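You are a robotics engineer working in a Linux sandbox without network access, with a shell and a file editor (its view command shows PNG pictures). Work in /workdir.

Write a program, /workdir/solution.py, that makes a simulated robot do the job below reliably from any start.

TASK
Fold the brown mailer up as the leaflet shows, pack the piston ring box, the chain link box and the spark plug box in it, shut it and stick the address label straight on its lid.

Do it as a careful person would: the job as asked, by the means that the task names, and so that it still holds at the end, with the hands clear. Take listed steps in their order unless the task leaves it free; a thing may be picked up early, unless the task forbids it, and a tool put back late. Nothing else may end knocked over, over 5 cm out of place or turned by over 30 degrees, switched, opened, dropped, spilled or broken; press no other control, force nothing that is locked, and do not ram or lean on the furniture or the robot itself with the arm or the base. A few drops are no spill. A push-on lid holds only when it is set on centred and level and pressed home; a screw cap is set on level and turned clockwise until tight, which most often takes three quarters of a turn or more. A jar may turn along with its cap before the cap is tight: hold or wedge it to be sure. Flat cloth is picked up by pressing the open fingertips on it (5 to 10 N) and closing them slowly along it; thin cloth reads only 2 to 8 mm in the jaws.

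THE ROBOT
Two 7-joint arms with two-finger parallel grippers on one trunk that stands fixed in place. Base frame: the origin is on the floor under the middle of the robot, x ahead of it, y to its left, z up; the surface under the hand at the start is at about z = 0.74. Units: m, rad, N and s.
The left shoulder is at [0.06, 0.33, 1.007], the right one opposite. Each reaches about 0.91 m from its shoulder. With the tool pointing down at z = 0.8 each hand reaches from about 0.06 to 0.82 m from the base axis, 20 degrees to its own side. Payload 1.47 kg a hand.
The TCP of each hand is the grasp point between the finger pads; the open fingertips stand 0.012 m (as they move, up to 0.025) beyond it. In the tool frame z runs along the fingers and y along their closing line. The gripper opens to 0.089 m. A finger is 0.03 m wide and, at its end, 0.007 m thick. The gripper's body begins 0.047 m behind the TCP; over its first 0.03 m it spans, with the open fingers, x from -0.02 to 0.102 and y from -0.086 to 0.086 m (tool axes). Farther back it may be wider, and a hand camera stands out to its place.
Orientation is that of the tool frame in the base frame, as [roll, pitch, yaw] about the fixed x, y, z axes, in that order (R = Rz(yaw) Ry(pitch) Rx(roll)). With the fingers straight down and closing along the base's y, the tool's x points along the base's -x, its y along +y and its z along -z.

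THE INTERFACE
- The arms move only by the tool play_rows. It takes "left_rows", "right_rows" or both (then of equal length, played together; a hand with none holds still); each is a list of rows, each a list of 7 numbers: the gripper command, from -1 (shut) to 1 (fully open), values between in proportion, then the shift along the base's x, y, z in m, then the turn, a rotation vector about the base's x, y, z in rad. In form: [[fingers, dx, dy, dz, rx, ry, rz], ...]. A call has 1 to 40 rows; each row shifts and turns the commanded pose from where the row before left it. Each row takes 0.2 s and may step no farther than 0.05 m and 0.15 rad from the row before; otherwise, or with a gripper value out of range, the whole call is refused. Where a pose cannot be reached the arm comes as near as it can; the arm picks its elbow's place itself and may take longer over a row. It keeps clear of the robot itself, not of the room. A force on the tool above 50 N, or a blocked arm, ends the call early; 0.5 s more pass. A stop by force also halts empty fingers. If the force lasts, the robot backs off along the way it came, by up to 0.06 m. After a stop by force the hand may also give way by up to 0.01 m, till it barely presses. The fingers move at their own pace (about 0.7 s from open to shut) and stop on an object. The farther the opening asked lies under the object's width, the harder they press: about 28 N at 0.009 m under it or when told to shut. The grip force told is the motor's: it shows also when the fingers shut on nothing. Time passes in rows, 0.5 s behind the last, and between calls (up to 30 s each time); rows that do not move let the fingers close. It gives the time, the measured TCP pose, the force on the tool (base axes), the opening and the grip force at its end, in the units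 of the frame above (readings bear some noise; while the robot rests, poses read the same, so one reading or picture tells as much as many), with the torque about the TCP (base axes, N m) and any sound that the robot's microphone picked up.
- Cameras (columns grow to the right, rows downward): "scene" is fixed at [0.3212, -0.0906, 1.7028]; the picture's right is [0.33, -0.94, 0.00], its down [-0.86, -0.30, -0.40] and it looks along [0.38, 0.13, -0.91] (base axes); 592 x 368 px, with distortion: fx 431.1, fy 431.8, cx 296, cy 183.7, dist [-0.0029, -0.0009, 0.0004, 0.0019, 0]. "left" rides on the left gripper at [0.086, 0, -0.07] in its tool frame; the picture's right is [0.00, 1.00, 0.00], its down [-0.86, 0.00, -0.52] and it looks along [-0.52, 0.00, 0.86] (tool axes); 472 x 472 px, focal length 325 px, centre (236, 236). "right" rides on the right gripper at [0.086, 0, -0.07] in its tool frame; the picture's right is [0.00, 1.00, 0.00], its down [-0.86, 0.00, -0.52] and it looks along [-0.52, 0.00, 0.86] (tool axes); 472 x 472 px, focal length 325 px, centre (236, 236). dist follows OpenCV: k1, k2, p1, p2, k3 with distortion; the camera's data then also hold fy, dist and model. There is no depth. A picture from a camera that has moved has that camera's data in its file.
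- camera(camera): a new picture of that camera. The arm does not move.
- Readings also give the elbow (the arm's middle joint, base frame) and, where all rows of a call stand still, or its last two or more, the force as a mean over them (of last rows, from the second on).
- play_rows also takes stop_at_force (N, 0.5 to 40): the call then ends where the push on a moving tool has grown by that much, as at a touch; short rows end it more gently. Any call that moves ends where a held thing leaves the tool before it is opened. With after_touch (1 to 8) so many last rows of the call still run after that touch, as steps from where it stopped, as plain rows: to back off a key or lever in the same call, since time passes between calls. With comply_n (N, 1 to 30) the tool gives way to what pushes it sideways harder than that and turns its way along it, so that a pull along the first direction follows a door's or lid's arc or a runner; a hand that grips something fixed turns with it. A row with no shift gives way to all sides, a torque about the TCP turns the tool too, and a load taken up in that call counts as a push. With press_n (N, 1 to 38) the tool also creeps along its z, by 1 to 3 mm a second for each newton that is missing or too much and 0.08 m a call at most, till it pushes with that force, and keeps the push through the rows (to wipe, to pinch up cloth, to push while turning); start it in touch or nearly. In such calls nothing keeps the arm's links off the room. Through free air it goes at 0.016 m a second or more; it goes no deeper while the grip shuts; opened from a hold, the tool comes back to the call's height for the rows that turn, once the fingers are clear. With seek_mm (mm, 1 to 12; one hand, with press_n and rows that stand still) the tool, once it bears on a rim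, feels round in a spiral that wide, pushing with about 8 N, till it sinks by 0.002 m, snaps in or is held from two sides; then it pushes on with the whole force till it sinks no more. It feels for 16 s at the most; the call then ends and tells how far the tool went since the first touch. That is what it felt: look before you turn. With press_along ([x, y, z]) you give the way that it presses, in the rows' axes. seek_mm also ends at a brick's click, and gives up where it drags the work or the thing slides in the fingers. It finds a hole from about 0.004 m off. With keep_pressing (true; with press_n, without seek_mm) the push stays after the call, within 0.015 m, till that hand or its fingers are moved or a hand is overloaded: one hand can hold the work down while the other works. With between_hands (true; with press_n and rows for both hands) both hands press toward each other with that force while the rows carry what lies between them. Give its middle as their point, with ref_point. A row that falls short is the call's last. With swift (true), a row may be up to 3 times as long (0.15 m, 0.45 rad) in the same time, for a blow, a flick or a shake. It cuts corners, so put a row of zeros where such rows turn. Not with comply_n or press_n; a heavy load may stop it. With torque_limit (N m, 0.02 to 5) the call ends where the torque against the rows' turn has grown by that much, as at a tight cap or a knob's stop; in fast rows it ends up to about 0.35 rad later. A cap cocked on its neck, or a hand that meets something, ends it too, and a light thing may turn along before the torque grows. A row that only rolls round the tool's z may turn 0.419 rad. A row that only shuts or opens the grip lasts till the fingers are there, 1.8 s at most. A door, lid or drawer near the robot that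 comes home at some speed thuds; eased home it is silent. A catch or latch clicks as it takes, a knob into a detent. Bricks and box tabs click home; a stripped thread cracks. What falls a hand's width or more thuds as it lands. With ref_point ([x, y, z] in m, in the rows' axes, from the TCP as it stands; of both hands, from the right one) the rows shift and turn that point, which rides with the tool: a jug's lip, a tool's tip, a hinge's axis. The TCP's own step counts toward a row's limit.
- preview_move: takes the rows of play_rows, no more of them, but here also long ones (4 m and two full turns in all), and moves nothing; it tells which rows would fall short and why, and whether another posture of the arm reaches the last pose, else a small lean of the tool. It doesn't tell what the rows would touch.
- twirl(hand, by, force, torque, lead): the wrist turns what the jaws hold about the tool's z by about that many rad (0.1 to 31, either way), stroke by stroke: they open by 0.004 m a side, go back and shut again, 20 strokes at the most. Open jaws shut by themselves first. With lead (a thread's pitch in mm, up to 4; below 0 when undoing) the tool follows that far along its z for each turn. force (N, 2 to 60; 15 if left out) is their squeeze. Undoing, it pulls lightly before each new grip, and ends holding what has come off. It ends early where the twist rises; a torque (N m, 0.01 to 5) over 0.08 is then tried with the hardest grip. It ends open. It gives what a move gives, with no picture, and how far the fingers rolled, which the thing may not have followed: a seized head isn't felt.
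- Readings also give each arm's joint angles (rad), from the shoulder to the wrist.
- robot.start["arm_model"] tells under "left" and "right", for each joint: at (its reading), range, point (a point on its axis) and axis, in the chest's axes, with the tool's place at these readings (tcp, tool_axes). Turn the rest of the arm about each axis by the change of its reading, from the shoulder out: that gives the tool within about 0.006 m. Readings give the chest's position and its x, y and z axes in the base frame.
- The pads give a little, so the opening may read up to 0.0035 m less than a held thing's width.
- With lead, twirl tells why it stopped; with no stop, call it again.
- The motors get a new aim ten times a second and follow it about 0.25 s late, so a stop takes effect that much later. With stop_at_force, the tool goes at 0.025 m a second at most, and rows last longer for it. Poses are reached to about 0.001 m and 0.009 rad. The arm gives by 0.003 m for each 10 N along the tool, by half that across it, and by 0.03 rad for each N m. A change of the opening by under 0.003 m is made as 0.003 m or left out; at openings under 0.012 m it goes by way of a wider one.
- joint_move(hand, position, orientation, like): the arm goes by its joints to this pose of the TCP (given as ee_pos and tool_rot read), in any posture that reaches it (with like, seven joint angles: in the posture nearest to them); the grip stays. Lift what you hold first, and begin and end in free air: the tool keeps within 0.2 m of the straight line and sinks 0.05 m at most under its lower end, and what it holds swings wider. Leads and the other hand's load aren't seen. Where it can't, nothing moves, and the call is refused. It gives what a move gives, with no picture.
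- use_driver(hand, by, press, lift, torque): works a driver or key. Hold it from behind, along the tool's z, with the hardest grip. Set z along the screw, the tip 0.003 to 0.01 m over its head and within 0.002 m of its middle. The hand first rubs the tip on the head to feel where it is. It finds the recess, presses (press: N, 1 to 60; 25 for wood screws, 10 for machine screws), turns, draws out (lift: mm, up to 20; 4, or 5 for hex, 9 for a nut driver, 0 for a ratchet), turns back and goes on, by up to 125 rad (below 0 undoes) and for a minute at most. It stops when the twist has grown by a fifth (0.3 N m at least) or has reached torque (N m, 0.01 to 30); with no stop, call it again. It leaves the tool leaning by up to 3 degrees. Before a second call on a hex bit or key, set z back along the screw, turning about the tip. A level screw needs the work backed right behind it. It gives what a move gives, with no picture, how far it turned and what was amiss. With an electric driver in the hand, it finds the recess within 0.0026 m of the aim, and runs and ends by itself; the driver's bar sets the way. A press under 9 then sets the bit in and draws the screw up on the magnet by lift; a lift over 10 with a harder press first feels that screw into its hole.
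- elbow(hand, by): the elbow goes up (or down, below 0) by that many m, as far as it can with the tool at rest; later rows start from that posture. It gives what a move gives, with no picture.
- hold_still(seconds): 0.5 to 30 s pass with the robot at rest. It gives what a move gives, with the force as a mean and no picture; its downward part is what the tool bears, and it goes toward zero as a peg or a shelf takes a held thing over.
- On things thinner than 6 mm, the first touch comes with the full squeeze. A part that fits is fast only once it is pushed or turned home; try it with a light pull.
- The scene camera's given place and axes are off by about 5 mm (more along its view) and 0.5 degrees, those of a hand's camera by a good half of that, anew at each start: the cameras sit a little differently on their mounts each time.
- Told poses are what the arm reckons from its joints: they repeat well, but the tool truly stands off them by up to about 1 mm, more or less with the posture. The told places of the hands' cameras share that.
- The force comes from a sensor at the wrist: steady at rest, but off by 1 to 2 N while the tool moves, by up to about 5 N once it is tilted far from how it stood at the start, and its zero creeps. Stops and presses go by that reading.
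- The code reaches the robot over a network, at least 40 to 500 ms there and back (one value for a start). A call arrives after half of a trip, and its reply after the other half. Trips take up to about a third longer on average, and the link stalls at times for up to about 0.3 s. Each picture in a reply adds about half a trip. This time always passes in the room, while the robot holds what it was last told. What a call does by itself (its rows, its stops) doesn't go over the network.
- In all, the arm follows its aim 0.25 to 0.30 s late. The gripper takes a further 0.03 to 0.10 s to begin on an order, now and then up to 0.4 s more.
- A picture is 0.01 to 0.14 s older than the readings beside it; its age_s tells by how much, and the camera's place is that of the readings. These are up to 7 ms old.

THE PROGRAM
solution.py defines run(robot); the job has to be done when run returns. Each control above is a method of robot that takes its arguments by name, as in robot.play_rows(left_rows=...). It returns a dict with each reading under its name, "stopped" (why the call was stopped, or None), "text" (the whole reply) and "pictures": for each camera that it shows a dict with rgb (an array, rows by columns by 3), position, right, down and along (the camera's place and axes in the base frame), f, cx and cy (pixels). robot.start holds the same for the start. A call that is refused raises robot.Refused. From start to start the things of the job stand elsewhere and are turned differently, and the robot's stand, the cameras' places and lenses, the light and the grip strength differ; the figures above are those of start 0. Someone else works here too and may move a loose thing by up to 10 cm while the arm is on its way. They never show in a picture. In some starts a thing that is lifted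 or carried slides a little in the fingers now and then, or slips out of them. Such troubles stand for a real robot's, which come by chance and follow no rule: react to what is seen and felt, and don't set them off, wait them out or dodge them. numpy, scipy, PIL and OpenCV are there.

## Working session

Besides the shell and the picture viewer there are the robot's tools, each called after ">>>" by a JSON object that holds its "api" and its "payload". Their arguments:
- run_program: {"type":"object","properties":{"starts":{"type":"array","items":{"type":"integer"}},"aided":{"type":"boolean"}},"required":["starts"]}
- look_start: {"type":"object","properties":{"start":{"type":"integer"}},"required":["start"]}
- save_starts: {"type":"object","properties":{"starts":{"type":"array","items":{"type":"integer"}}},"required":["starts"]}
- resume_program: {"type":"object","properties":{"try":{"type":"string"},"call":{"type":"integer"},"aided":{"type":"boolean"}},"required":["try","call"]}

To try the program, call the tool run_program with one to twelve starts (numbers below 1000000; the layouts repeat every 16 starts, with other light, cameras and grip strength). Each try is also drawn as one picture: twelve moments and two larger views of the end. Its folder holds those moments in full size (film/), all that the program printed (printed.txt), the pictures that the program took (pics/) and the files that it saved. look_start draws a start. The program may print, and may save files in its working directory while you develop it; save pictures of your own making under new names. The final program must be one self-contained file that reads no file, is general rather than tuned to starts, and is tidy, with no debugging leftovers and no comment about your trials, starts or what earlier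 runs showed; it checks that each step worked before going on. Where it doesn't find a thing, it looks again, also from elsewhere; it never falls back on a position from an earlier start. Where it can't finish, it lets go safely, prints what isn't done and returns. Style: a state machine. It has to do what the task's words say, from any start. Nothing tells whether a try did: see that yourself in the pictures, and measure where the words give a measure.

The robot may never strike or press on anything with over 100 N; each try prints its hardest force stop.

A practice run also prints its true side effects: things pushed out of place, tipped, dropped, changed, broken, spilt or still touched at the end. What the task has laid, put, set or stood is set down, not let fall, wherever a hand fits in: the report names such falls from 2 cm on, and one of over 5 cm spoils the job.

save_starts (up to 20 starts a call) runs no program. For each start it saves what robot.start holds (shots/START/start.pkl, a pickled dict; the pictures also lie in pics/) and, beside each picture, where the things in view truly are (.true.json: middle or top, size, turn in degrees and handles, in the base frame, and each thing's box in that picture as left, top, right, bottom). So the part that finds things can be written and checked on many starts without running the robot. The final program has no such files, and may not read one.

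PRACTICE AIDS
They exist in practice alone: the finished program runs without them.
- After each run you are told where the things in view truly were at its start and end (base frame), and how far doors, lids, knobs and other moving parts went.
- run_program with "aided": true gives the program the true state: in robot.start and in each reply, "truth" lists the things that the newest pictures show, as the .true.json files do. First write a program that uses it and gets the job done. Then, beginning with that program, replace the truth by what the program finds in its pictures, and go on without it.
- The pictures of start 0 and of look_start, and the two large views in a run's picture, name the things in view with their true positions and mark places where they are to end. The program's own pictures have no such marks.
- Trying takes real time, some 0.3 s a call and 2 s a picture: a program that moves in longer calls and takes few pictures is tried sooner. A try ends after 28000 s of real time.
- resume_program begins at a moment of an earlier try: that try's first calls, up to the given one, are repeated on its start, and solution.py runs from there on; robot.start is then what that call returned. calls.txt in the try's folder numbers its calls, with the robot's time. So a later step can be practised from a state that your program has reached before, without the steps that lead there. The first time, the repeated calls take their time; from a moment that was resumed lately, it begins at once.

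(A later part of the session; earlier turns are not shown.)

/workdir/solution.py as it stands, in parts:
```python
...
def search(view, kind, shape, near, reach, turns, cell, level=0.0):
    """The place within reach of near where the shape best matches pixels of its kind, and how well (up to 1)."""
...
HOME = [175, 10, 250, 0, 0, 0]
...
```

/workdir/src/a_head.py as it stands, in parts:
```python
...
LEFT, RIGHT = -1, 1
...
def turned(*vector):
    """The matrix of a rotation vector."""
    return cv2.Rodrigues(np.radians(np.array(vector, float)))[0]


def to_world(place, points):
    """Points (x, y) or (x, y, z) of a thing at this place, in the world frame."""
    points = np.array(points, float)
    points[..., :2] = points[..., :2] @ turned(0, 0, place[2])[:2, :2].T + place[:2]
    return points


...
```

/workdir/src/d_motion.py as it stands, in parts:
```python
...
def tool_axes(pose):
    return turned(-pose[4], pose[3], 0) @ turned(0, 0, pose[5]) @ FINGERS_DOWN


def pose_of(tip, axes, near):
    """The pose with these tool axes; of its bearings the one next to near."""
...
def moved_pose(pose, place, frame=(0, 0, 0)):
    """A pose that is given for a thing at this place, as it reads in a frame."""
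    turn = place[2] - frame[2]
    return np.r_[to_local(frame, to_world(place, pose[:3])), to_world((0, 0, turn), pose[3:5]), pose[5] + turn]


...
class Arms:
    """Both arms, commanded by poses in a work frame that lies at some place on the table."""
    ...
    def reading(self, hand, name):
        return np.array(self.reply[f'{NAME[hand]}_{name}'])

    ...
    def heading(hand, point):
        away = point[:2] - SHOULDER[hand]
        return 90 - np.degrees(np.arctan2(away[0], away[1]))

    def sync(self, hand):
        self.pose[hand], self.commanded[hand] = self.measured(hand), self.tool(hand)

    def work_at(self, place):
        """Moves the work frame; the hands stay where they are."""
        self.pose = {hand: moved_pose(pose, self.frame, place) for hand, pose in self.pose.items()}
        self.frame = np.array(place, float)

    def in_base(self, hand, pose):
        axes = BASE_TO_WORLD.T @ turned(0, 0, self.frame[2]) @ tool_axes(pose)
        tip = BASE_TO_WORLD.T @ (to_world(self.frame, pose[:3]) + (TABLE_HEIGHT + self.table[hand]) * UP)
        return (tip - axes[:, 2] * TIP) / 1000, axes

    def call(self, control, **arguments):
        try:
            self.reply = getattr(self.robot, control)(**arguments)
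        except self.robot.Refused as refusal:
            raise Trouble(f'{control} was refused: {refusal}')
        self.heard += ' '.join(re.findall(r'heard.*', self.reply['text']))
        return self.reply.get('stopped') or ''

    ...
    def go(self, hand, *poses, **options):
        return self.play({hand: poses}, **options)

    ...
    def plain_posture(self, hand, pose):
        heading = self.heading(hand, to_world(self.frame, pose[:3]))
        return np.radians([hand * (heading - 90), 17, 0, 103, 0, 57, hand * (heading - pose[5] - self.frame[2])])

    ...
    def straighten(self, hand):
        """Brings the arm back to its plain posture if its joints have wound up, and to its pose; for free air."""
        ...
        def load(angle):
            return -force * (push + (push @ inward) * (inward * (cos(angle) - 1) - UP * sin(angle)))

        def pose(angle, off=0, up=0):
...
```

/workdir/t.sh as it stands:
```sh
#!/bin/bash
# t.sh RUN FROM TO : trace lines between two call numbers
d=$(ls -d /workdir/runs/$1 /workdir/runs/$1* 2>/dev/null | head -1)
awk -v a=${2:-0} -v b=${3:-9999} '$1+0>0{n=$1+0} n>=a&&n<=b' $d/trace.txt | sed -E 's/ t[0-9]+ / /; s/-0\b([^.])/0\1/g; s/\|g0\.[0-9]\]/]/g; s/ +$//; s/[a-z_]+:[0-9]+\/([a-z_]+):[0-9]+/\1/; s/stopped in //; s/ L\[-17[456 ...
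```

>>> {"api": "run_program", "payload": {"starts": [8,1,5,3,12], "aided": true}}

```text
start 8: the program ran to its end; ended at 1357 s after 605 calls; force stops 0; side effects: parcel label is still touched; picture: runs/093_start8/film.png
truly, at the start (base frame, m): brown mailer middle [0.614, 0.048, 0.741], turned -125.0 degrees; piston ring box middle [0.547, 0.376, 0.748], turned 129.0 degrees; brown mailer inside top [0.617, 0.045, 0.743], turned -125.0 degrees; chain link box middle [0.691, 0.371, 0.748], turned 46.0 degrees; spark plug box middle [0.498, 0.229, 0.75], turned -19.0 degrees; address label middle [0.713, -0.229, 0.815], turned -103.0 degrees; brown mailer right inner wall middle [0.504, -0.109, 0.741], turned to 0.0 degrees (shut 90.0, open 0.0); brown mailer right wall top middle [0.524, -0.081, 0.741], turned to 0.0 degrees (shut 90.0, open 0.0); brown mailer right outer wall middle [0.544, -0.053, 0.741], turned to -0.0 degrees (shut 90.0, open 0.0); brown mailer right front ear middle [0.481, 0.005, 0.741], turned to -0.0 degrees (shut 90.0, open 0.0); brown mailer right back ear middle [0.619, -0.092, 0.741], turned to 0.0 degrees (shut 90.0, open 0.0); brown mailer front wall middle [0.544, 0.097, 0.741], turned to 0.0 degrees (shut 90.0, open 0.0); brown mailer right lid wing middle [0.694, -0.134, 0.741], turned to 0.0 degrees (shut 90.0, open 0.0); brown mailer back wall middle [0.684, -0.001, 0.741], turned to -0.0 degrees (shut 90.0, open 0.0); new cylinder barrel middle [0.49, 0.528, 0.778], turned -90.0 degrees; label feeder middle [0.759, -0.24, 0.777], turned -103.0 degrees
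truly, at the end (base frame, m): brown mailer middle [0.521, 0.001, 0.741], turned -89.0 degrees; address label middle [0.639, -0.204, 0.953], turned -99.0 degrees; brown mailer left wall top middle [0.52, 0.089, 0.805], turned to 79.2 degrees (shut 90.0, open 0.0); brown mailer right wall top middle [0.522, -0.086, 0.805], turned to 81.5 degrees (shut 90.0, open 0.0); brown mailer left lid wing middle [0.521, 0.08, 0.779], turned to 92.1 degrees (shut 90.0, open 0.0); brown mailer left outer wall middle [0.52, 0.092, 0.773], turned to 89.7 degrees (shut 90.0, open 0.0); brown mailer left inner wall middle [0.52, 0.085, 0.775], turned to 100.0 degrees (shut 90.0, open 0.0); brown mailer right outer wall middle [0.522, -0.09, 0.773], turned to 89.6 degrees (shut 90.0, open 0.0); label feeder middle [0.759, -0.239, 0.777], turned -103.0 degrees; brown mailer right inner wall middle [0.522, -0.083, 0.775], turned to 97.8 degrees (shut 90.0, open 0.0); brown mailer lid middle [0.521, 0.001, 0.802], turned to 91.5 degrees (shut 90.0, open 0.0); brown mailer back wall middle [0.574, 0.002, 0.773], turned to 91.0 degrees (shut 90.0, open 0.0); brown mailer front wall middle [0.466, 0.001, 0.773], turned to 89.4 degrees (shut 90.0, open 0.0); brown mailer tuck flap middle [0.469, 0.001, 0.772], turned to 88.1 degrees (shut 90.0, open 0.0); mailer leaflet middle [0.972, -0.043, 0.873], turned -92.0 degrees
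truly, parts that move: brown mailer right inner wall turns from 90 (shut) to 0 (open) degrees: 0 at the start, 0 to 154.5 on the way, 97.8 at the end; brown mailer right wall top turns from 90 (shut) to 0 (open) degrees: 0 at the start, 0 to 85.2 on the way, 81.5 at the end; brown mailer right outer wall turns from 90 (shut) to 0 (open) degrees: -0 at the start, -0.1 to 90.5 on the way, 89.6 at the end; brown mailer right front ear turns from 90 (shut) to 0 (open) degrees: -0 at the start, -38.4 to 152 on the way, 89.5 at the end; brown mailer right back ear turns from 90 (shut) to 0 (open) degrees: 0 at the start, -52.3 to 151.9 on the way, 89.5 at the end; brown mailer front wall turns from 90 (shut) to 0 (open) degrees: 0 at the start, -3.2 to 149.5 on the way, 89.4 at the end; brown mailer right lid wing turns from 90 (shut) to 0 (open) degrees: 0 at the start, -0.9 to 161.2 on the way, 95.2 at the end; brown mailer back wall turns from 90 (shut) to 0 (open) degrees: -0 at the start, -0 to 153.3 on the way, 91 at the end
lay_label@585:joint_move was refused: it found no way there; nothing moved; lay_label@591:joint_move was refused: it found no way there; nothing moved; lay_label@597:joint_move was refused: it found no way there; nothing moved; lay_label@601:joint_move was refused: it found no way there; nothing moved; lay_label@605:joint_move was refused: it found no way there; nothing moved; END; recover; 605

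start 1: the program ran to its end; ended at 1608 s after 656 calls; force stops 0; side effects: none; picture: runs/093_start1/film.png
truly, at the start (base frame, m): brown mailer middle [0.454, -0.142, 0.741], turned -81.0 degrees; piston ring box middle [0.708, 0.054, 0.748], turned 110.0 degrees; brown mailer inside top [0.458, -0.141, 0.743], turned -81.0 degrees; chain link box middle [0.571, 0.142, 0.748], turned -66.0 degrees; spark plug box middle [0.624, 0.244, 0.75], turned -107.0 degrees; address label middle [0.594, -0.346, 0.815], turned -84.0 degrees; brown mailer front wall middle [0.37, -0.155, 0.741], turned to 0.0 degrees (shut 90.0, open 0.0); brown mailer right front ear middle [0.387, -0.264, 0.741], turned to -0.0 degrees (shut 90.0, open 0.0); brown mailer right outer wall middle [0.472, -0.263, 0.741], turned to -0.0 degrees (shut 90.0, open 0.0); brown mailer back wall middle [0.539, -0.129, 0.741], turned to -0.0 degrees (shut 90.0, open 0.0); brown mailer right wall top middle [0.478, -0.297, 0.741], turned to 0.0 degrees (shut 90.0, open 0.0); brown mailer right back ear middle [0.554, -0.239, 0.741], turned to 0.0 degrees (shut 90.0, open 0.0); brown mailer left front ear middle [0.354, -0.044, 0.741], turned to -0.0 degrees (shut 90.0, open 0.0); brown mailer left outer wall middle [0.435, -0.021, 0.741], turned to -0.0 degrees (shut 90.0, open 0.0); brown mailer right inner wall middle [0.483, -0.331, 0.741], turned to 0.0 degrees (shut 90.0, open 0.0); brown mailer left back ear middle [0.52, -0.019, 0.741], turned to 0.0 degrees (shut 90.0, open 0.0)
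truly, at the end (base frame, m): brown mailer middle [0.528, -0.009, 0.741], turned -90.0 degrees; address label middle [0.526, -0.028, 0.804], turned -91.0 degrees; brown mailer right wall top middle [0.528, -0.097, 0.805], turned to 81.3 degrees (shut 90.0, open 0.0); brown mailer left wall top middle [0.527, 0.079, 0.805], turned to 79.3 degrees (shut 90.0, open 0.0); brown mailer right lid wing middle [0.529, -0.086, 0.779], turned to 96.6 degrees (shut 90.0, open 0.0); brown mailer left lid wing middle [0.528, 0.069, 0.779], turned to 94.1 degrees (shut 90.0, open 0.0); brown mailer right outer wall middle [0.528, -0.1, 0.773], turned to 89.6 degrees (shut 90.0, open 0.0); brown mailer left outer wall middle [0.527, 0.082, 0.773], turned to 89.7 degrees (shut 90.0, open 0.0); brown mailer right inner wall middle [0.528, -0.093, 0.775], turned to 97.9 degrees (shut 90.0, open 0.0); brown mailer left inner wall middle [0.527, 0.075, 0.775], turned to 99.9 degrees (shut 90.0, open 0.0); brown mailer lid middle [0.528, -0.009, 0.802], turned to 91.5 degrees (shut 90.0, open 0.0); brown mailer back wall middle [0.581, -0.009, 0.773], turned to 91.0 degrees (shut 90.0, open 0.0); label feeder middle [0.641, -0.341, 0.777], turned -84.0 degrees; brown mailer front wall middle [0.473, -0.009, 0.773], turned to 89.4 degrees (shut 90.0, open 0.0); brown mailer tuck flap middle [0.476, -0.009, 0.772], turned to 88.1 degrees (shut 90.0, open 0.0); new cylinder barrel middle [0.44, 0.378, 0.778], turned -90.0 degrees
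truly, parts that move: brown mailer front wall turns from 90 (shut) to 0 (open) degrees: 0 at the start, -0.1 to 149.2 on the way, 89.4 at the end; brown mailer right front ear turns from 90 (shut) to 0 (open) degrees: -0 at the start, -37.4 to 152.1 on the way, 89.5 at the end; brown mailer right outer wall turns from 90 (shut) to 0 (open) degrees: -0 at the start, -0.1 to 90.5 on the way, 89.6 at the end; brown mailer back wall turns from 90 (shut) to 0 (open) degrees: -0 at the start, -0 to 155.4 on the way, 91 at the end; brown mailer right wall top turns from 90 (shut) to 0 (open) degrees: 0 at the start, -0.2 to 84.8 on the way, 81.3 at the end; brown mailer right back ear turns from 90 (shut) to 0 (open) degrees: 0 at the start, -59.5 to 151.5 on the way, 89.5 at the end; brown mailer left front ear turns from 90 (shut) to 0 (open) degrees: -0 at the start, -37.4 to 154.7 on the way, 89.5 at the end; brown mailer left outer wall turns from 90 (shut) to 0 (open) degrees: -0 at the start, -0.1 to 90.5 on the way, 89.7 at the end
END; None; 656

start 5: the program ran to its end; ended at 1262 s after 583 calls; force stops 0; side effects: parcel label is still touched; picture: runs/093_start5/film.png
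truly, at the start (base frame, m): brown mailer middle [0.454, -0.033, 0.741], turned -110.0 degrees; piston ring box middle [0.74, 0.177, 0.748], turned -54.0 degrees; brown mailer inside top [0.458, -0.034, 0.743], turned -110.0 degrees; chain link box middle [0.598, 0.235, 0.748], turned -109.0 degrees; spark plug box middle [0.447, 0.219, 0.75], turned -153.0 degrees; address label middle [0.577, -0.332, 0.815], turned -113.0 degrees; brown mailer right outer wall middle [0.413, -0.148, 0.741], turned to -0.0 degrees (shut 90.0, open 0.0); brown mailer right wall top middle [0.401, -0.181, 0.741], turned to 0.0 degrees (shut 90.0, open 0.0); brown mailer right inner wall middle [0.39, -0.213, 0.741], turned to 0.0 degrees (shut 90.0, open 0.0); brown mailer right back ear middle [0.496, -0.166, 0.741], turned to 0.0 degrees (shut 90.0, open 0.0); brown mailer right front ear middle [0.338, -0.109, 0.741], turned to -0.0 degrees (shut 90.0, open 0.0); brown mailer right lid wing middle [0.58, -0.187, 0.741], turned to 0.0 degrees (shut 90.0, open 0.0); brown mailer back wall middle [0.535, -0.062, 0.741], turned to -0.0 degrees (shut 90.0, open 0.0); brown mailer front wall middle [0.374, -0.004, 0.741], turned to 0.0 degrees (shut 90.0, open 0.0); brown mailer left front ear middle [0.413, 0.1, 0.741], turned to -0.0 degrees (shut 90.0, open 0.0); brown mailer left inner wall middle [0.519, 0.147, 0.741], turned to 0.0 degrees (shut 90.0, open 0.0)
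truly, at the end (base frame, m): brown mailer middle [0.521, 0.031, 0.741], turned -90.0 degrees; address label middle [0.507, -0.296, 0.953], turned -109.0 degrees; brown mailer left wall top middle [0.521, 0.119, 0.805], turned to 76.7 degrees (shut 90.0, open 0.0); brown mailer left lid wing middle [0.522, 0.109, 0.779], turned to 94.3 degrees (shut 90.0, open 0.0); brown mailer left outer wall middle [0.521, 0.122, 0.773], turned to 89.7 degrees (shut 90.0, open 0.0); brown mailer left inner wall middle [0.521, 0.115, 0.775], turned to 102.5 degrees (shut 90.0, open 0.0); label feeder middle [0.62, -0.35, 0.777], turned -113.0 degrees; brown mailer lid middle [0.522, 0.031, 0.802], turned to 91.5 degrees (shut 90.0, open 0.0); brown mailer back wall middle [0.575, 0.031, 0.773], turned to 91.0 degrees (shut 90.0, open 0.0); brown mailer front wall middle [0.467, 0.031, 0.773], turned to 89.4 degrees (shut 90.0, open 0.0); brown mailer tuck flap middle [0.47, 0.031, 0.772], turned to 88.1 degrees (shut 90.0, open 0.0); brown mailer right wall top middle [0.521, -0.056, 0.805], turned to 78.9 degrees (shut 90.0, open 0.0); brown mailer right outer wall middle [0.521, -0.06, 0.773], turned to 89.7 degrees (shut 90.0, open 0.0); new cylinder barrel middle [0.44, 0.428, 0.778], turned -90.0 degrees; brown mailer right inner wall middle [0.521, -0.053, 0.775], turned to 100.3 degrees (shut 90.0, open 0.0); new cylinder head middle [0.567, 0.428, 0.766], turned -90.0 degrees
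truly, parts that move: brown mailer right outer wall turns from 90 (shut) to 0 (open) degrees: -0 at the start, -0 to 90.5 on the way, 89.7 at the end; brown mailer right wall top turns from 90 (shut) to 0 (open) degrees: 0 at the start, -1.1 to 83.4 on the way, 78.9 at the end; brown mailer right inner wall turns from 90 (shut) to 0 (open) degrees: 0 at the start, 0 to 154.7 on the way, 100.3 at the end; brown mailer right back ear turns from 90 (shut) to 0 (open) degrees: 0 at the start, -52.6 to 152 on the way, 89.5 at the end; brown mailer right front ear turns from 90 (shut) to 0 (open) degrees: -0 at the start, -28.9 to 150.8 on the way, 89.5 at the end; brown mailer right lid wing turns from 90 (shut) to 0 (open) degrees: 0 at the start, -1 to 162.9 on the way, 96.7 at the end; brown mailer back wall turns from 90 (shut) to 0 (open) degrees: -0 at the start, -0 to 153.4 on the way, 91 at the end; brown mailer front wall turns from 90 (shut) to 0 (open) degrees: 0 at the start, -0.1 to 147.3 on the way, 89.4 at the end
lay_label@575:joint_move was refused: it found no way there; nothing moved; recover@578:joint_move was refused: it found no way there; nothing moved; recover@581:joint_move was refused: it found no way there; nothing moved; recover@582:joint_move was refused: it found no way there; nothing moved; recover@583:joint_move was refused: it found no way there; nothing moved; END; recover; 583

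start 3: the program ran to its end; ended at 1708 s after 713 calls; force stops 0; side effects: parcel label is still touched; picture: runs/093_start3/film.png
truly, at the start (base frame, m): brown mailer middle [0.561, -0.011, 0.741], turned 15.0 degrees; piston ring box middle [0.674, 0.319, 0.748], turned 99.0 degrees; brown mailer inside top [0.56, -0.007, 0.743], turned 15.0 degrees; chain link box middle [0.487, 0.364, 0.748], turned 101.0 degrees; spark plug box middle [0.594, 0.394, 0.75], turned 179.0 degrees; address label middle [0.636, -0.201, 0.815], turned -124.0 degrees; brown mailer left front ear middle [0.474, -0.121, 0.741], turned to -0.0 degrees (shut 90.0, open 0.0); brown mailer left outer wall middle [0.442, -0.042, 0.741], turned to -0.0 degrees (shut 90.0, open 0.0); brown mailer left wall top middle [0.409, -0.051, 0.741], turned to -0.0 degrees (shut 90.0, open 0.0); brown mailer left inner wall middle [0.375, -0.059, 0.741], turned to 0.0 degrees (shut 90.0, open 0.0); brown mailer front wall middle [0.582, -0.094, 0.741], turned to 0.0 degrees (shut 90.0, open 0.0); brown mailer left back ear middle [0.432, 0.042, 0.741], turned to 0.0 degrees (shut 90.0, open 0.0); new cylinder barrel middle [0.44, 0.528, 0.778], turned -90.0 degrees; brown mailer back wall middle [0.539, 0.072, 0.741], turned to -0.0 degrees (shut 90.0, open 0.0); brown mailer tuck flap middle [0.498, 0.23, 0.741], turned to -0.0 degrees (shut 90.0, open 0.0); label feeder middle [0.676, -0.228, 0.777], turned -124.0 degrees
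truly, at the end (base frame, m): brown mailer middle [0.521, -0.002, 0.741], turned -90.0 degrees; address label middle [0.576, -0.152, 0.953], turned -119.0 degrees; brown mailer right wall top middle [0.521, -0.09, 0.805], turned to 80.1 degrees (shut 90.0, open 0.0); brown mailer right outer wall middle [0.521, -0.093, 0.773], turned to 89.6 degrees (shut 90.0, open 0.0); brown mailer right inner wall middle [0.521, -0.086, 0.775], turned to 99.1 degrees (shut 90.0, open 0.0); brown mailer left wall top middle [0.521, 0.086, 0.805], turned to 81.8 degrees (shut 90.0, open 0.0); brown mailer lid middle [0.522, -0.002, 0.802], turned to 91.5 degrees (shut 90.0, open 0.0); brown mailer left lid wing middle [0.523, 0.076, 0.779], turned to 94.2 degrees (shut 90.0, open 0.0); brown mailer left outer wall middle [0.521, 0.089, 0.773], turned to 89.6 degrees (shut 90.0, open 0.0); label feeder middle [0.673, -0.226, 0.777], turned -124.0 degrees; brown mailer left inner wall middle [0.521, 0.082, 0.775], turned to 97.5 degrees (shut 90.0, open 0.0); brown mailer back wall middle [0.575, -0.002, 0.773], turned to 91.0 degrees (shut 90.0, open 0.0); brown mailer tuck flap middle [0.47, -0.002, 0.772], turned to 88.1 degrees (shut 90.0, open 0.0); brown mailer front wall middle [0.467, -0.002, 0.773], turned to 89.4 degrees (shut 90.0, open 0.0); mailer leaflet middle [0.906, -0.018, 0.873], turned -86.0 degrees; new cylinder barrel middle [0.44, 0.528, 0.778], turned -90.0 degrees
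truly, parts that move: brown mailer left front ear turns from 90 (shut) to 0 (open) degrees: -0 at the start, -38.4 to 152.9 on the way, 89.5 at the end; brown mailer left outer wall turns from 90 (shut) to 0 (open) degrees: -0 at the start, -0 to 90.5 on the way, 89.6 at the end; brown mailer left wall top turns from 90 (shut) to 0 (open) degrees: -0 at the start, -0.3 to 84.1 on the way, 81.8 at the end; brown mailer left inner wall turns from 90 (shut) to 0 (open) degrees: 0 at the start, 0 to 154.5 on the way, 97.5 at the end; brown mailer front wall turns from 90 (shut) to 0 (open) degrees: 0 at the start, -1.2 to 149.5 on the way, 89.4 at the end; brown mailer left back ear turns from 90 (shut) to 0 (open) degrees: 0 at the start, -60.9 to 154.8 on the way, 89.5 at the end; brown mailer back wall turns from 90 (shut) to 0 (open) degrees: -0 at the start, -0.1 to 155.8 on the way, 91 at the end; brown mailer tuck flap turns from 90 (shut) to 0 (open) degrees: -0 at the start, -0 to 107.8 on the way, 88.1 at the end
shift_mailer@229:the front wall is not between the jaws; lock_side@352:the tabs have not clicked into the slots; lay_label@704:joint_move was refused: it found no way there; nothing moved; lay_label@710:joint_move was refused: it found no way there; nothing moved; recover@713:joint_move was refused: it found no way there; nothing moved; END; recover; 713

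start 12: the program ran to its end; ended at 1529 s after 678 calls; force stops 0; side effects: parcel label is still touched; picture: runs/093_start12/film.png
truly, at the start (base frame, m): brown mailer middle [0.585, 0.001, 0.741], turned -29.0 degrees; piston ring box middle [0.643, 0.332, 0.748], turned -124.0 degrees; brown mailer inside top [0.587, 0.005, 0.743], turned -29.0 degrees; chain link box middle [0.774, 0.306, 0.748], turned 135.0 degrees; spark plug box middle [0.475, 0.273, 0.75], turned -101.0 degrees; address label middle [0.699, -0.335, 0.815], turned -56.0 degrees; new cylinder barrel middle [0.49, 0.478, 0.778], turned -90.0 degrees; brown mailer left lid wing middle [0.577, 0.199, 0.741], turned to 0.0 degrees (shut 90.0, open 0.0); brown mailer left back ear middle [0.528, 0.129, 0.741], turned to 0.0 degrees (shut 90.0, open 0.0); new cylinder head middle [0.617, 0.478, 0.766], turned -90.0 degrees; brown mailer front wall middle [0.544, -0.073, 0.741], turned to 0.0 degrees (shut 90.0, open 0.0); brown mailer left front ear middle [0.447, -0.019, 0.741], turned to -0.0 degrees (shut 90.0, open 0.0); brown mailer left inner wall middle [0.417, 0.094, 0.741], turned to 0.0 degrees (shut 90.0, open 0.0); brown mailer left wall top middle [0.447, 0.077, 0.741], turned to -0.0 degrees (shut 90.0, open 0.0); brown mailer tuck flap middle [0.705, 0.22, 0.741], turned to -0.0 degrees (shut 90.0, open 0.0); brown mailer lid middle [0.667, 0.15, 0.741], turned to -0.0 degrees (shut 90.0, open 0.0)
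truly, at the end (base frame, m): address label middle [0.631, -0.371, 0.954], turned -52.0 degrees; brown mailer left wall top middle [0.522, 0.085, 0.805], turned to 81.4 degrees (shut 90.0, open 0.0); brown mailer left lid wing middle [0.524, 0.075, 0.779], turned to 93.8 degrees (shut 90.0, open 0.0); brown mailer left outer wall middle [0.522, 0.088, 0.773], turned to 89.6 degrees (shut 90.0, open 0.0); brown mailer left inner wall middle [0.522, 0.081, 0.775], turned to 97.9 degrees (shut 90.0, open 0.0); label feeder middle [0.739, -0.309, 0.777], turned -56.0 degrees; brown mailer lid middle [0.523, -0.003, 0.802], turned to 91.5 degrees (shut 90.0, open 0.0); brown mailer back wall middle [0.576, -0.003, 0.773], turned to 91.0 degrees (shut 90.0, open 0.0); brown mailer front wall middle [0.468, -0.003, 0.773], turned to 89.4 degrees (shut 90.0, open 0.0); brown mailer tuck flap middle [0.471, -0.003, 0.772], turned to 88.1 degrees (shut 90.0, open 0.0); friction plate middle [0.607, -0.652, 0.753], turned -67.0 degrees; brown mailer right wall top middle [0.522, -0.091, 0.805], turned to 75.3 degrees (shut 90.0, open 0.0); brown mailer right inner wall middle [0.522, -0.087, 0.775], turned to 103.8 degrees (shut 90.0, open 0.0); friction plate middle [0.763, -0.652, 0.753], turned -67.0 degrees; brown mailer right outer wall middle [0.522, -0.094, 0.773], turned to 89.7 degrees (shut 90.0, open 0.0); new cylinder barrel middle [0.49, 0.478, 0.778], turned -90.0 degrees
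truly, parts that move: brown mailer left lid wing turns from 90 (shut) to 0 (open) degrees: 0 at the start, -1.5 to 159.5 on the way, 93.8 at the end; brown mailer left back ear turns from 90 (shut) to 0 (open) degrees: 0 at the start, -58.9 to 154.5 on the way, 89.5 at the end; brown mailer front wall turns from 90 (shut) to 0 (open) degrees: 0 at the start, -3.3 to 148.3 on the way, 89.4 at the end; brown mailer left front ear turns from 90 (shut) to 0 (open) degrees: -0 at the start, -33.2 to 154.5 on the way, 89.5 at the end; brown mailer left inner wall turns from 90 (shut) to 0 (open) degrees: 0 at the start, 0 to 154.6 on the way, 97.9 at the end; brown mailer left wall top turns from 90 (shut) to 0 (open) degrees: -0 at the start, -0.9 to 85.4 on the way, 81.4 at the end; brown mailer tuck flap turns from 90 (shut) to 0 (open) degrees: -0 at the start, -0 to 108.8 on the way, 88.1 at the end; brown mailer lid turns from 90 (shut) to 0 (open) degrees: -0 at the start, -66.2 to 91.5 on the way, 91.5 at the end
front_wall@149:the front wall has slipped off the fingertip; lay_label@665:joint_move was refused: it found no way there; nothing moved; recover@668:joint_move was refused: it found no way there; nothing moved; lay_label@674:joint_move was refused: it found no way there; nothing moved; lay_label@678:joint_move was refused: it found no way there; nothing moved; END; recover; 678
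```

```bash
cd /workdir; for s in 8 5 3 12 1; do echo == $s; grep " J " runs/093_start$s/trace.txt | grep -E "label|^[0-9]+ t[0-9]+ (recover|back_off)" | sed -E 's/ t[0-9]+ / /; s/L\[[^]]*\] //; s/\|[^]]*\]/]/; s/ M .* J / J /' | awk 'NR<=22' | grep -v "smooth" | cut -c1-120 | awk -v s=$s 's==1||NR==1||NR==2||NR==3||NR>=7&&NR<=8'; done; tail -22 runs/093_start5/trace.txt | cut -c1-200 | grep -v PULL | head -12
```

```text
== 8
583 lay_label:1629/home:944 R[252 169 193] J 1.4 0.8 -1.3 2.3 0.0 -0.5 2.4
589 lay_label:1629/home:944 R[242 135 210] J 1.5 0.8 -1.3 2.5 0.1 -0.5 2.3
595 lay_label:1629/home:944 R[234 100 226] J 1.8 0.7 -1.4 2.6 0.3 -0.4 2.2
== 5
573 lay_label:1629/home:944 R[380 31 193] J -1.3 -1.3 1.6 2.6 2.4 0.3 0.5
== 3
702 lay_label:1629/home:944 R[211 89 194] J 1.9 1.4 -1.5 2.3 0.9 0.3 2.2
708 lay_label:1629/home:944 R[190 60 211] J 2.0 1.5 -1.5 2.4 0.9 0.4 2.3
== 12
663 lay_label:1629/home:944 R[361 180 193] J -0.2 0.3 -0.0 2.1 1.8 0.8 -0.7
672 lay_label:1629/home:944 R[401 122 225] J -1.1 0.1 0.7 2.2 1.6 0.8 -0.6
676 lay_label:1629/home:944 R[401 123 225] J -1.1 0.1 0.7 2.2 1.6 0.8 -0.6
== 1
594 lay_label:1629/home:944 R[367 58 193] J 1.6 -0.8 -1.6 2.8 0.3 -0.8 0.5
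596 lay_label:1631/swing_to:636 R[53 -7 194] J -0.8 -0.7 1.5 2.6 0.1 -0.1 2.4
597 lay_label:1632 R[52 -7 124] J -1.0 -0.8 1.8 2.6 0.2 -0.3 2.5
598 lay_label:1635 R[52 -7 124] J -1.0 -0.8 1.8 2.6 0.2 -0.3 2.5
600 lay_label:1635 R[52 -7 124] J -1.0 -0.8 1.8 2.6 0.2 -0.3 2.5
602 lay_label:1635 R[52 -7 124] J -1.0 -0.8 1.8 2.6 0.2 -0.3 2.5
604 lay_label:1642 R[52 -7 124] J -1.0 -0.8 1.8 2.6 0.2 -0.3 2.5
606 lay_label:1644 R[52 -8 98] J -1.1 -0.9 1.9 2.6 0.2 -0.3 2.6
607 lay_label:1645 R[51 -17 72] J -1.1 -0.9 2.0 2.6 0.2 -0.3 2.6
608 lay_label:1647 R[51 -17 72] J -1.1 -0.9 2.0 2.6 0.2 -0.3 2.6
609 lay_label:1648 R[52 -17 72] J -1.1 -0.9 2.0 2.6 0.2 -0.3 2.6
610 lay_label:1649 R[51 -17 75] J -1.1 -0.9 2.0 2.6 0.2 -0.3 2.6
611 lay_label:1650 R[52 -47 75] J -1.0 -0.9 2.0 2.7 0.3 -0.3 2.6
612 lay_label:1651 R[130 -48 191] J -0.5 -0.7 1.3 2.9 0.2 -0.2 2.2
613 lay_label:1652 R[130 -48 191] J -0.5 -0.7 1.3 2.9 0.2 -0.2 2.2
614 lay_label:1653/home:944 R[130 -48 191] J -0.5 -0.7 1.3 2.9 0.2 -0.2 2.2
615 lay_label:1654/swing_to:636 R[176 10 250] J 0.2 0.1 0.1 1.8 -0.0 1.2 1.9
568 t1245 take_labe:1606 L[-478 -251 250|1 -0 0|g88.7] R[33 -17 74|-1 -0 -0|g21.5] M -314 -192 22 0   
569 t1246 take_labe:1607 L[-478 -251 250|1 -0 0|g88.7] R[32 -16 77|-1 -0 -0|g8.0] M -314 -192 22 0   
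570 t1248 take_labe:1608/grip:614 L[-478 -251 250|1 -0 0|g88.7] R[33 -17 78|-1 -1 -0|g0.5] M -314 -192 22 0   
571 t1252 take_labe:1613 L[-478 -251 250|1 -0 0|g88.7] R[29 -16 103|-1 -0 -0|g0.5] M -314 -192 22 0   
572 t1255 take_labe:1615 L[-478 -251 250|1 -0 0|g88.7] R[25 -17 193|-1 0 0|g0.5] M -314 -192 22 0   
STATE lay_label 572 -1
573 t1256 lay_label:1629/home:944 L[-175 9 250|1 -1 0|g88.7] R[380 31 193|-1 1 -0|g0.5] M -0 -0 -0 0   J -1.3 -1.3 1.6 2.6 2.4 0.3 0.5
  LOOK (-1,) err 0.4 0.1 0.1 cpu0.5
TROUBLE joint_move was refused: it found no way there; nothing moved
STATE recover 575 -1
576 t1259 recover:1738/back_off:1721 L[-175 9 250|1 -1 0|g88.7] R[366 -3 209|-1 0 -0|g0.5] M -0 -0 -0 0   
577 t1260 recover:1738/back_off:1721 L[-175 9 250|1 -1 -0|g88.7] R[366 -3 209|-1 0 -0|g0.5] M -0 -0 -0 0   
```

```bash
cd /workdir; cat > tmp/lp.py <<'E'
import json,glob
o=[]
for s in range(16):
    for f in sorted(glob.glob(f'/workdir/shots/{s}/**/*scene*.true.json',recursive=True))[:1]:
        d=json.load(open(f)); d=d if isinstance(d,list) else d.get('things',d)
        for t in d:
            if t['name']=='address label': o.append((s,round(-t['centre'][1]*1000),round(t['centre'][0]*1000),round(t['yaw']+90)))
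print(o)
E
python3 tmp/lp.py; ls shots/3 shots/3/*; W=150 ./t.sh 093_start3 205 245 | grep -v " look "; W=150 ./t.sh 093_start12 125 150
```

```text
[(0, 266, 710, -10), (1, 346, 594, 6), (2, 335, 588, 0), (3, 201, 636, -34), (4, 320, 555, -8), (5, 332, 577, -23), (6, 373, 746, 27), (7, 225, 692, 10), (8, 229, 713, -13), (9, 214, 660, -31), (10, 377, 534, -5), (11, 333, 642, -32), (12, 335, 699, 34), (13, 281, 638, -24), (14, 234, 582, -28), (15, 324, 692, -7)]
shots/3/start.pkl

shots/3:
pics
start.pkl

shots/3/pics:
000_left.json
000_left.png
000_left.true.json
000_right.json
000_right.png
000_right.true.json
000_scene.json
000_scene.png
000_scene.true.json
205 track L[-30 37 46|0 5 2] R[0 -20 7|0 -2 23] M 0 0 0 0 BA=115 LI=-5
206 track L[-30 32 44|1 9 5] R[0 -20 7|1 -3 24] M 0 0 0 0 BA=121 LI=-14
207 track L[-30 22 37|1 11 6] R[0 -21 7|1 -3 24] M 0 0 0 0 BA=135 LI=-38
208 track L[-30 19 34|0 11 12] R[0 -21 7|0 -3 24] M 0 0 0 0 BA=139 LI=-44 Lba=-7 Rba=-7
209 track L[-30 17 31|0 12 16] R[0 -21 7|1 -3 24] M 0 0 0 0 BA=143 LI=-51 Lba=-16 Rba=-16
210 wait L[-30 15 29|0 11 13] R[0 -21 7|0 -3 24] M 0 0 0 0 BA=146 LI=-55 Lba=-26 Rba=-26
211 track L[-30 14 28|-1 10 17] R[0 -21 7|0 -3 24] M 0 0 0 0 LI=-57 Lba=-28 Rba=-28
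212 wait L[-30 14 27|-1 9 15] R[0 -21 7|1 -4 24] M 0 0 1 0 BA=149 LI=-59 Lba=-36 Rba=-36
213 track L[-30 13 26|-2 7 18] R[0 -21 7|1 -3 24] M 0 0 1 0 BA=151 LI=-62 Lba=-43 Rba=-43
214 wait L[-30 11 23|0 8 11] R[0 -21 7|1 -4 26] M 0 0 1 0 BA=156 LI=-68 Lba=-61 Rba=-61
215 back_wall:1271 L[-30 76 45|0 1 0] R[0 -21 7|0 -2 22] M 0 0 1 0 BA=94 LI=-32 Lba=-31
216 back_wall:1272 L[-200 100 131|0 0 0] R[0 -21 7|1 -3 24] M 0 0 1 0 BA=88 Rba=-31
217 ease_off L[-200 101 130|0 0 0] R[-1 -20 9|-1 0 0] M -1 0 0 1
218 ease_off L[-200 101 130|0 0 0] R[-1 -20 119|-1 0 -1] M 1 -23 1 0 BA=83 FR=72 Lba=-28 Rba=-28
219 home M 1 -23 1 0
220 home M 1 -23 1 0
  LOOK () err -0.0 -0.8 0.3 FR=89/72 Lfr=-19/-19 Rfr=-19/-19 BA=84/83 LI=-34/-33 TU=1/1 Lba=-27/-28 Rba=-27/-28 cpu3.1
STATE shift_mailer 227 1
228 hold_fron L[-175 36 250|0 0 0] R[70 -54 111|0 0 -1|g24.0] M 0 1 0 0
229 hold_fron L[-175 36 250|0 0 0] R[41 -54 66|0 0 0|g24.0] M 0 12 -4 0 FR=63 Rfr=-16 row 14 (right hand): the force on the tool change
TROUBLE the front wall is not between the jaws
STATE recover 229 1
230 back_off L[-175 36 250|0 0 0] R[67 -53 96|0 0 0|g24.0] M 0 11 -5 0 FR=71
231 back_off L[-175 36 250|0 0 0] R[68 -53 230|0 0 0|g24.0] M 0 11 -5 0
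232 swing_to L[-175 36 250|0 0 0] R[66 -53 229|0 0 0|g24.0] M 0 11 -5 0  joint_move J 0.4 -0.5 -0.0 2.6 0.8 1.0 1.5
233 home M 0 11 -5 0
  LOOK () err -0.6 -0.4 0.4 FR=89/71 Lfr=-19/-19 Rfr=-19/-16 BA=83/82 LI=-34/-33 TU=0/1 Lba=-27/-28 Rba=-27/-28 cpu1.2
STATE ears 235 1
236 hold_down L[-35 -3 131|0 0 0] R[175 14 250|0 0 0|g24.0] M 1 0 0 0
  LOOK (1,) err -0.8 0.2 0.3 FR=89/71 Lfr=-19/-19 Rfr=-19/-16 BA=83/82 LI=-33/-33 TU=0/1 Lba=-27/-28 Rba=-26/-28 cpu0.7
238 press L[-36 -3 25|0 1 0] R[175 14 250|0 0 0|g24.0] M 1 0 0 0
239 press L[-36 -3 10|0 0 0] R[175 14 250|0 0 0|g24.0] M 1 0 0 0
240 press L[-37 -5 5|0 0 16] R[175 14 250|0 0 -1|g24.0] M 1 0 0 0
241 press L[-37 -5 4|-3 -4 27] R[176 13 250|0 0 0|g24.0] M 1 0 0 0
242 press L[-37 -5 4|1 0 24] R[176 13 250|0 0 0|g24.0] M 1 0 0 0
243 press L[-37 -5 4|0 -1 28] R[176 13 250|0 0 0|g24.0] M 1 0 0 0
  LOOK (1,) err -0.8 0.6 0.1 FR=89/71 Lfr=-19/-19 Rfr=-19/-16 BA=83/82 LI=-34/-33 TU=1/1 Lba=-27/-28 Rba=-26/-28 cpu0.5
245 ears:1298 L[-37 -5 4|1 -2 28] R[210 96 101|-1 0 -1|g24.0] M 1 -1 0 0
125 square_up:1088 L[-189 446 3|4 -6 15] R[50 537 3|0 3 12] M 2 452 2 0
126 ease_off L[-190 446 4|0 0 0] R[51 537 4|0 0 0] M 2 452 2 0
127 ease_off L[-189 447 34|1 0 0] R[51 536 34|0 0 -1] M 2 452 2 0
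128 home M 2 2 2 0
  LOOK () err -0.1 -0.3 -0.3 cpu0.5
STATE front_wall 130 1
131 hold_down L[19 36 130|0 1 0] R[174 4 251|0 0 0] M 0 0 0 0
  LOOK (1,) err 0.0 -0.3 -0.2 cpu0.4
133 press L[20 37 30|0 1 0] R[174 4 251|0 0 0] M 0 0 0 0
134 press L[19 36 15|0 0 0] R[174 4 251|0 0 0] M 0 0 0 0
135 press L[18 33 9|-1 1 17] R[174 4 251|0 0 0] M 0 0 0 0
136 press L[18 34 9|-2 2 24] R[174 4 251|0 0 0] M 0 0 0 0
137 press L[18 33 9|-1 3 28] R[174 4 251|0 0 0] M 0 0 0 0
138 press L[18 34 9|-1 5 31] R[174 4 251|0 0 0] M 0 -1 0 0
  LOOK (1,) err 0.1 0.7 -0.2 cpu0.4
140 front_wal:1211 L[18 33 9|0 5 31] R[74 -129 118|0 0 0] M 0 -1 0 0
141 front_wal:1211 L[18 33 9|-1 5 31] R[41 -139 90|0 0 -1] M 0 -1 0 0
142 pry L[18 33 9|0 5 30] R[41 -141 14|0 0 -1] M 0 -1 0 0
143 pry L[18 33 9|-1 5 31] R[40 -140 5|0 0 0] M 0 -1 0 0
144 pry L[18 33 9|-1 5 31] R[40 -140 -1|0 0 0] M 0 -1 0 0
145 pry L[18 34 9|0 5 30] R[41 -133 -2|0 -14 0] M 0 0 0 0 FR=-2
146 pry L[18 34 9|0 6 30] R[41 -132 -3|1 -14 1] M 0 0 0 0
147 pry L[18 34 9|0 6 30] R[41 -131 10|-1 -12 -1] M 0 0 0 0 FR=9
148 pry L[18 34 9|0 6 30] R[42 -120 24|0 0 0] M 0 0 0 0 FR=0
149 front_wal:1214 L[18 34 9|0 6 29] R[40 -140 24|0 0 0] M 0 0 0 0
TROUBLE the front wall has slipped off the fingertip
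STATE recover 149 1
150 back_off L[18 34 9|0 6 30] R[40 -140 65|0 0 0] M 0 0 0 0
```

```bash
cd /workdir; cat > tmp/exp1.py <<'E'
import cv2
LP=[(0,266,710,-10),(1,346,594,6),(2,335,588,0),(3,201,636,-34),(4,320,555,-8),(5,332,577,-23),(6,373,700,27),(7,225,692,10),(8,229,713,-13),(9,214,660,-31),(10,377,534,-5),(11,333,642,-32),(12,335,680,34),(13,281,638,-24),(14,234,582,-28),(15,324,692,-7)]
def run(robot):
    A=Arms(robot); out=open('exp.txt','w')
    J=lambda:'['+' '.join(f'{x:.1f}' for x in A.reading(RIGHT,'joint angles'))+']'
    def jm(pose,like):
        point,axes=A.in_base(RIGHT,np.array(pose,float))
        try: A.call('joint_move',hand='right',position=point.tolist(),like=list(like),orientation=Rotation.from_matrix(axes).as_euler('xyz').tolist())
        except Trouble as e: return False
        A.pose[RIGHT]=np.array(pose,float); A.sync(RIGHT); return True
    def tgo(*p,**k):
        try: A.go(RIGHT,*p,**k); return ''
        except Trouble: return '!'+re.search(r'\(row \d+: ([^;(]*)',A.reply['text']+'(row 1: ?')[1]
    A.go(LEFT,[-175,530,250,0,0,180]); A.go(RIGHT,[175,530,250,0,0,0])
    for V in VARS:
      for n,*lab in LP:
        o=[V,n]; par=(0 if n%2 else -40,520,0)
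        A.work_at(lab); o.append(tgo([33,-50,200,0,-10,0],step=40,gap=0)); 
        try: A.straighten(RIGHT)
        except Trouble: o.append('nostr')
        hd=A.heading(RIGHT,to_world(lab,[33,-16]))
        if V==1:
            o.append(tgo(moved_pose(np.r_[33,-30,170,0,-60,0]*[0,0,1,1,1,1],(*to_world(lab,[33,-10]),hd-90),lab)))
        if V==2:
            o.append(jm([33,-50,170,0,-66,0],[1.2+np.radians(hd-90),0.7,-1.3,2.6,0,-0.8,2.2]))
        o.append(tgo([33,-60,140,0,-66,0],[33,-48,80,0,-66,0],[33,-17,80,0,-66,0])); o.append(J())
        g=np.array([33,-16,78,0,-66,0.]); pl=lambda s,l,r:pose_of(g[:3]+[s,0,l],turned(0,-r,0)@tool_axes(g),0)
        o.append(tgo(pl(-4,25,30),pl(-8,50,30),pl(-8,80,20),pl(-8,90,0)))
        A.work_at(par); o.append(tgo([53,-7,165,0,-55,0],[53,-7,125,0,-55,0],step=25)); o.append(tgo([53,-18,72,0,-55,0],step=10)); o.append(J())
        o.append(tgo([53,-48,75,0,-55,0],[130,-48,190,0,-55,0]))
        if not jm(HOME,A.plain_posture(RIGHT,np.array(HOME,float))):
            o.append('nohome'+tgo(HOME))
            if not jm(HOME,A.plain_posture(RIGHT,np.array(HOME,float))): o.append('nohome2'); tgo([300,100,300,0,-30,0]); o.append(jm(HOME,A.plain_posture(RIGHT,np.array(HOME,float))))
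        print(*[x for x in o if x!=''],file=out,flush=True)
E
(cat src/a_head.py src/b_model.py src/d_motion.py; echo "HOME=[175,10,250,0,0,0]; VARS=(0,1,2)"; cat tmp/exp1.py) > solution.py
```

```text
(no output)
```

>>> {"api": "run_program", "payload": {"starts": [6], "aided": true}}

```text
start 6: the program ran to its end; ended at 1028 s after 371 calls; force stops 0; side effects: none; picture: runs/094_start6/film.png
truly, at the start (base frame, m): brown mailer middle [0.583, -0.064, 0.741], turned -56.0 degrees; piston ring box middle [0.78, 0.231, 0.748], turned 53.0 degrees; brown mailer inside top [0.586, -0.062, 0.743], turned -56.0 degrees; chain link box middle [0.65, 0.247, 0.748], turned 176.0 degrees; spark plug box middle [0.55, 0.238, 0.75], turned -31.0 degrees; address label middle [0.746, -0.373, 0.815], turned -63.0 degrees; brown mailer right front ear middle [0.575, -0.203, 0.741], turned to -0.0 degrees (shut 90.0, open 0.0); brown mailer front wall middle [0.512, -0.111, 0.741], turned to 0.0 degrees (shut 90.0, open 0.0); brown mailer right outer wall middle [0.651, -0.165, 0.741], turned to -0.0 degrees (shut 90.0, open 0.0); brown mailer right wall top middle [0.671, -0.194, 0.741], turned to 0.0 degrees (shut 90.0, open 0.0); brown mailer right inner wall middle [0.69, -0.223, 0.741], turned to 0.0 degrees (shut 90.0, open 0.0); brown mailer left inner wall middle [0.476, 0.095, 0.741], turned to 0.0 degrees (shut 90.0, open 0.0); brown mailer right back ear middle [0.715, -0.109, 0.741], turned to 0.0 degrees (shut 90.0, open 0.0); brown mailer left wall top middle [0.495, 0.067, 0.741], turned to 0.0 degrees (shut 90.0, open 0.0); brown mailer left front ear middle [0.451, -0.018, 0.741], turned to -0.0 degrees (shut 90.0,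 open 0.0); brown mailer back wall middle [0.654, -0.016, 0.741], turned to -0.0 degrees (shut 90.0, open 0.0)
truly, at the end (base frame, m): brown mailer middle [0.583, -0.064, 0.741], turned -56.0 degrees; piston ring box middle [0.78, 0.231, 0.748], turned 53.0 degrees; brown mailer inside top [0.586, -0.062, 0.743], turned -56.0 degrees; chain link box middle [0.65, 0.247, 0.748], turned 176.0 degrees; spark plug box middle [0.55, 0.238, 0.75], turned -31.0 degrees; address label middle [0.746, -0.373, 0.815], turned -63.0 degrees; brown mailer right front ear middle [0.575, -0.203, 0.741], turned to -0.0 degrees (shut 90.0, open 0.0); brown mailer front wall middle [0.512, -0.111, 0.741], turned to 0.0 degrees (shut 90.0, open 0.0); brown mailer left inner wall middle [0.476, 0.095, 0.741], turned to 0.0 degrees (shut 90.0, open 0.0); brown mailer left wall top middle [0.495, 0.067, 0.741], turned to 0.0 degrees (shut 90.0, open 0.0); brown mailer left back ear middle [0.591, 0.075, 0.741], turned to 0.0 degrees (shut 90.0, open 0.0); brown mailer right outer wall middle [0.651, -0.165, 0.741], turned to -0.0 degrees (shut 90.0, open 0.0); brown mailer left outer wall middle [0.515, 0.038, 0.741], turned to -0.0 degrees (shut 90.0, open 0.0); brown mailer right wall top middle [0.671, -0.194, 0.741], turned to 0.0 degrees (shut 90.0, open 0.0); brown mailer left lid wing middle [0.666, 0.116, 0.741], turned to 0.0 degrees (shut 90.0, open 0.0); brown mailer right inner wall middle [0.69, -0.223, 0.741], turned to 0.0 degrees (shut 90.0, open 0.0)
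truly, parts that move: brown mailer right front ear turns from 90 (shut) to 0 (open) degrees: -0 at the start, -0 to -0 on the way, -0 at the end; brown mailer front wall turns from 90 (shut) to 0 (open) degrees: 0 at the start, 0 to 0 on the way, 0 at the end; brown mailer right outer wall turns from 90 (shut) to 0 (open) degrees: -0 at the start, -0 to -0 on the way, -0 at the end; brown mailer right wall top turns from 90 (shut) to 0 (open) degrees: 0 at the start, 0 to 0 on the way, 0 at the end; brown mailer right inner wall turns from 90 (shut) to 0 (open) degrees: 0 at the start, 0 to 0 on the way, 0 at the end; brown mailer left inner wall turns from 90 (shut) to 0 (open) degrees: 0 at the start, 0 to 0 on the way, 0 at the end; brown mailer right back ear turns from 90 (shut) to 0 (open) degrees: 0 at the start, 0 to 0 on the way, 0 at the end; brown mailer left wall top turns from 90 (shut) to 0 (open) degrees: 0 at the start, 0 to 0 on the way, 0 at the end
```

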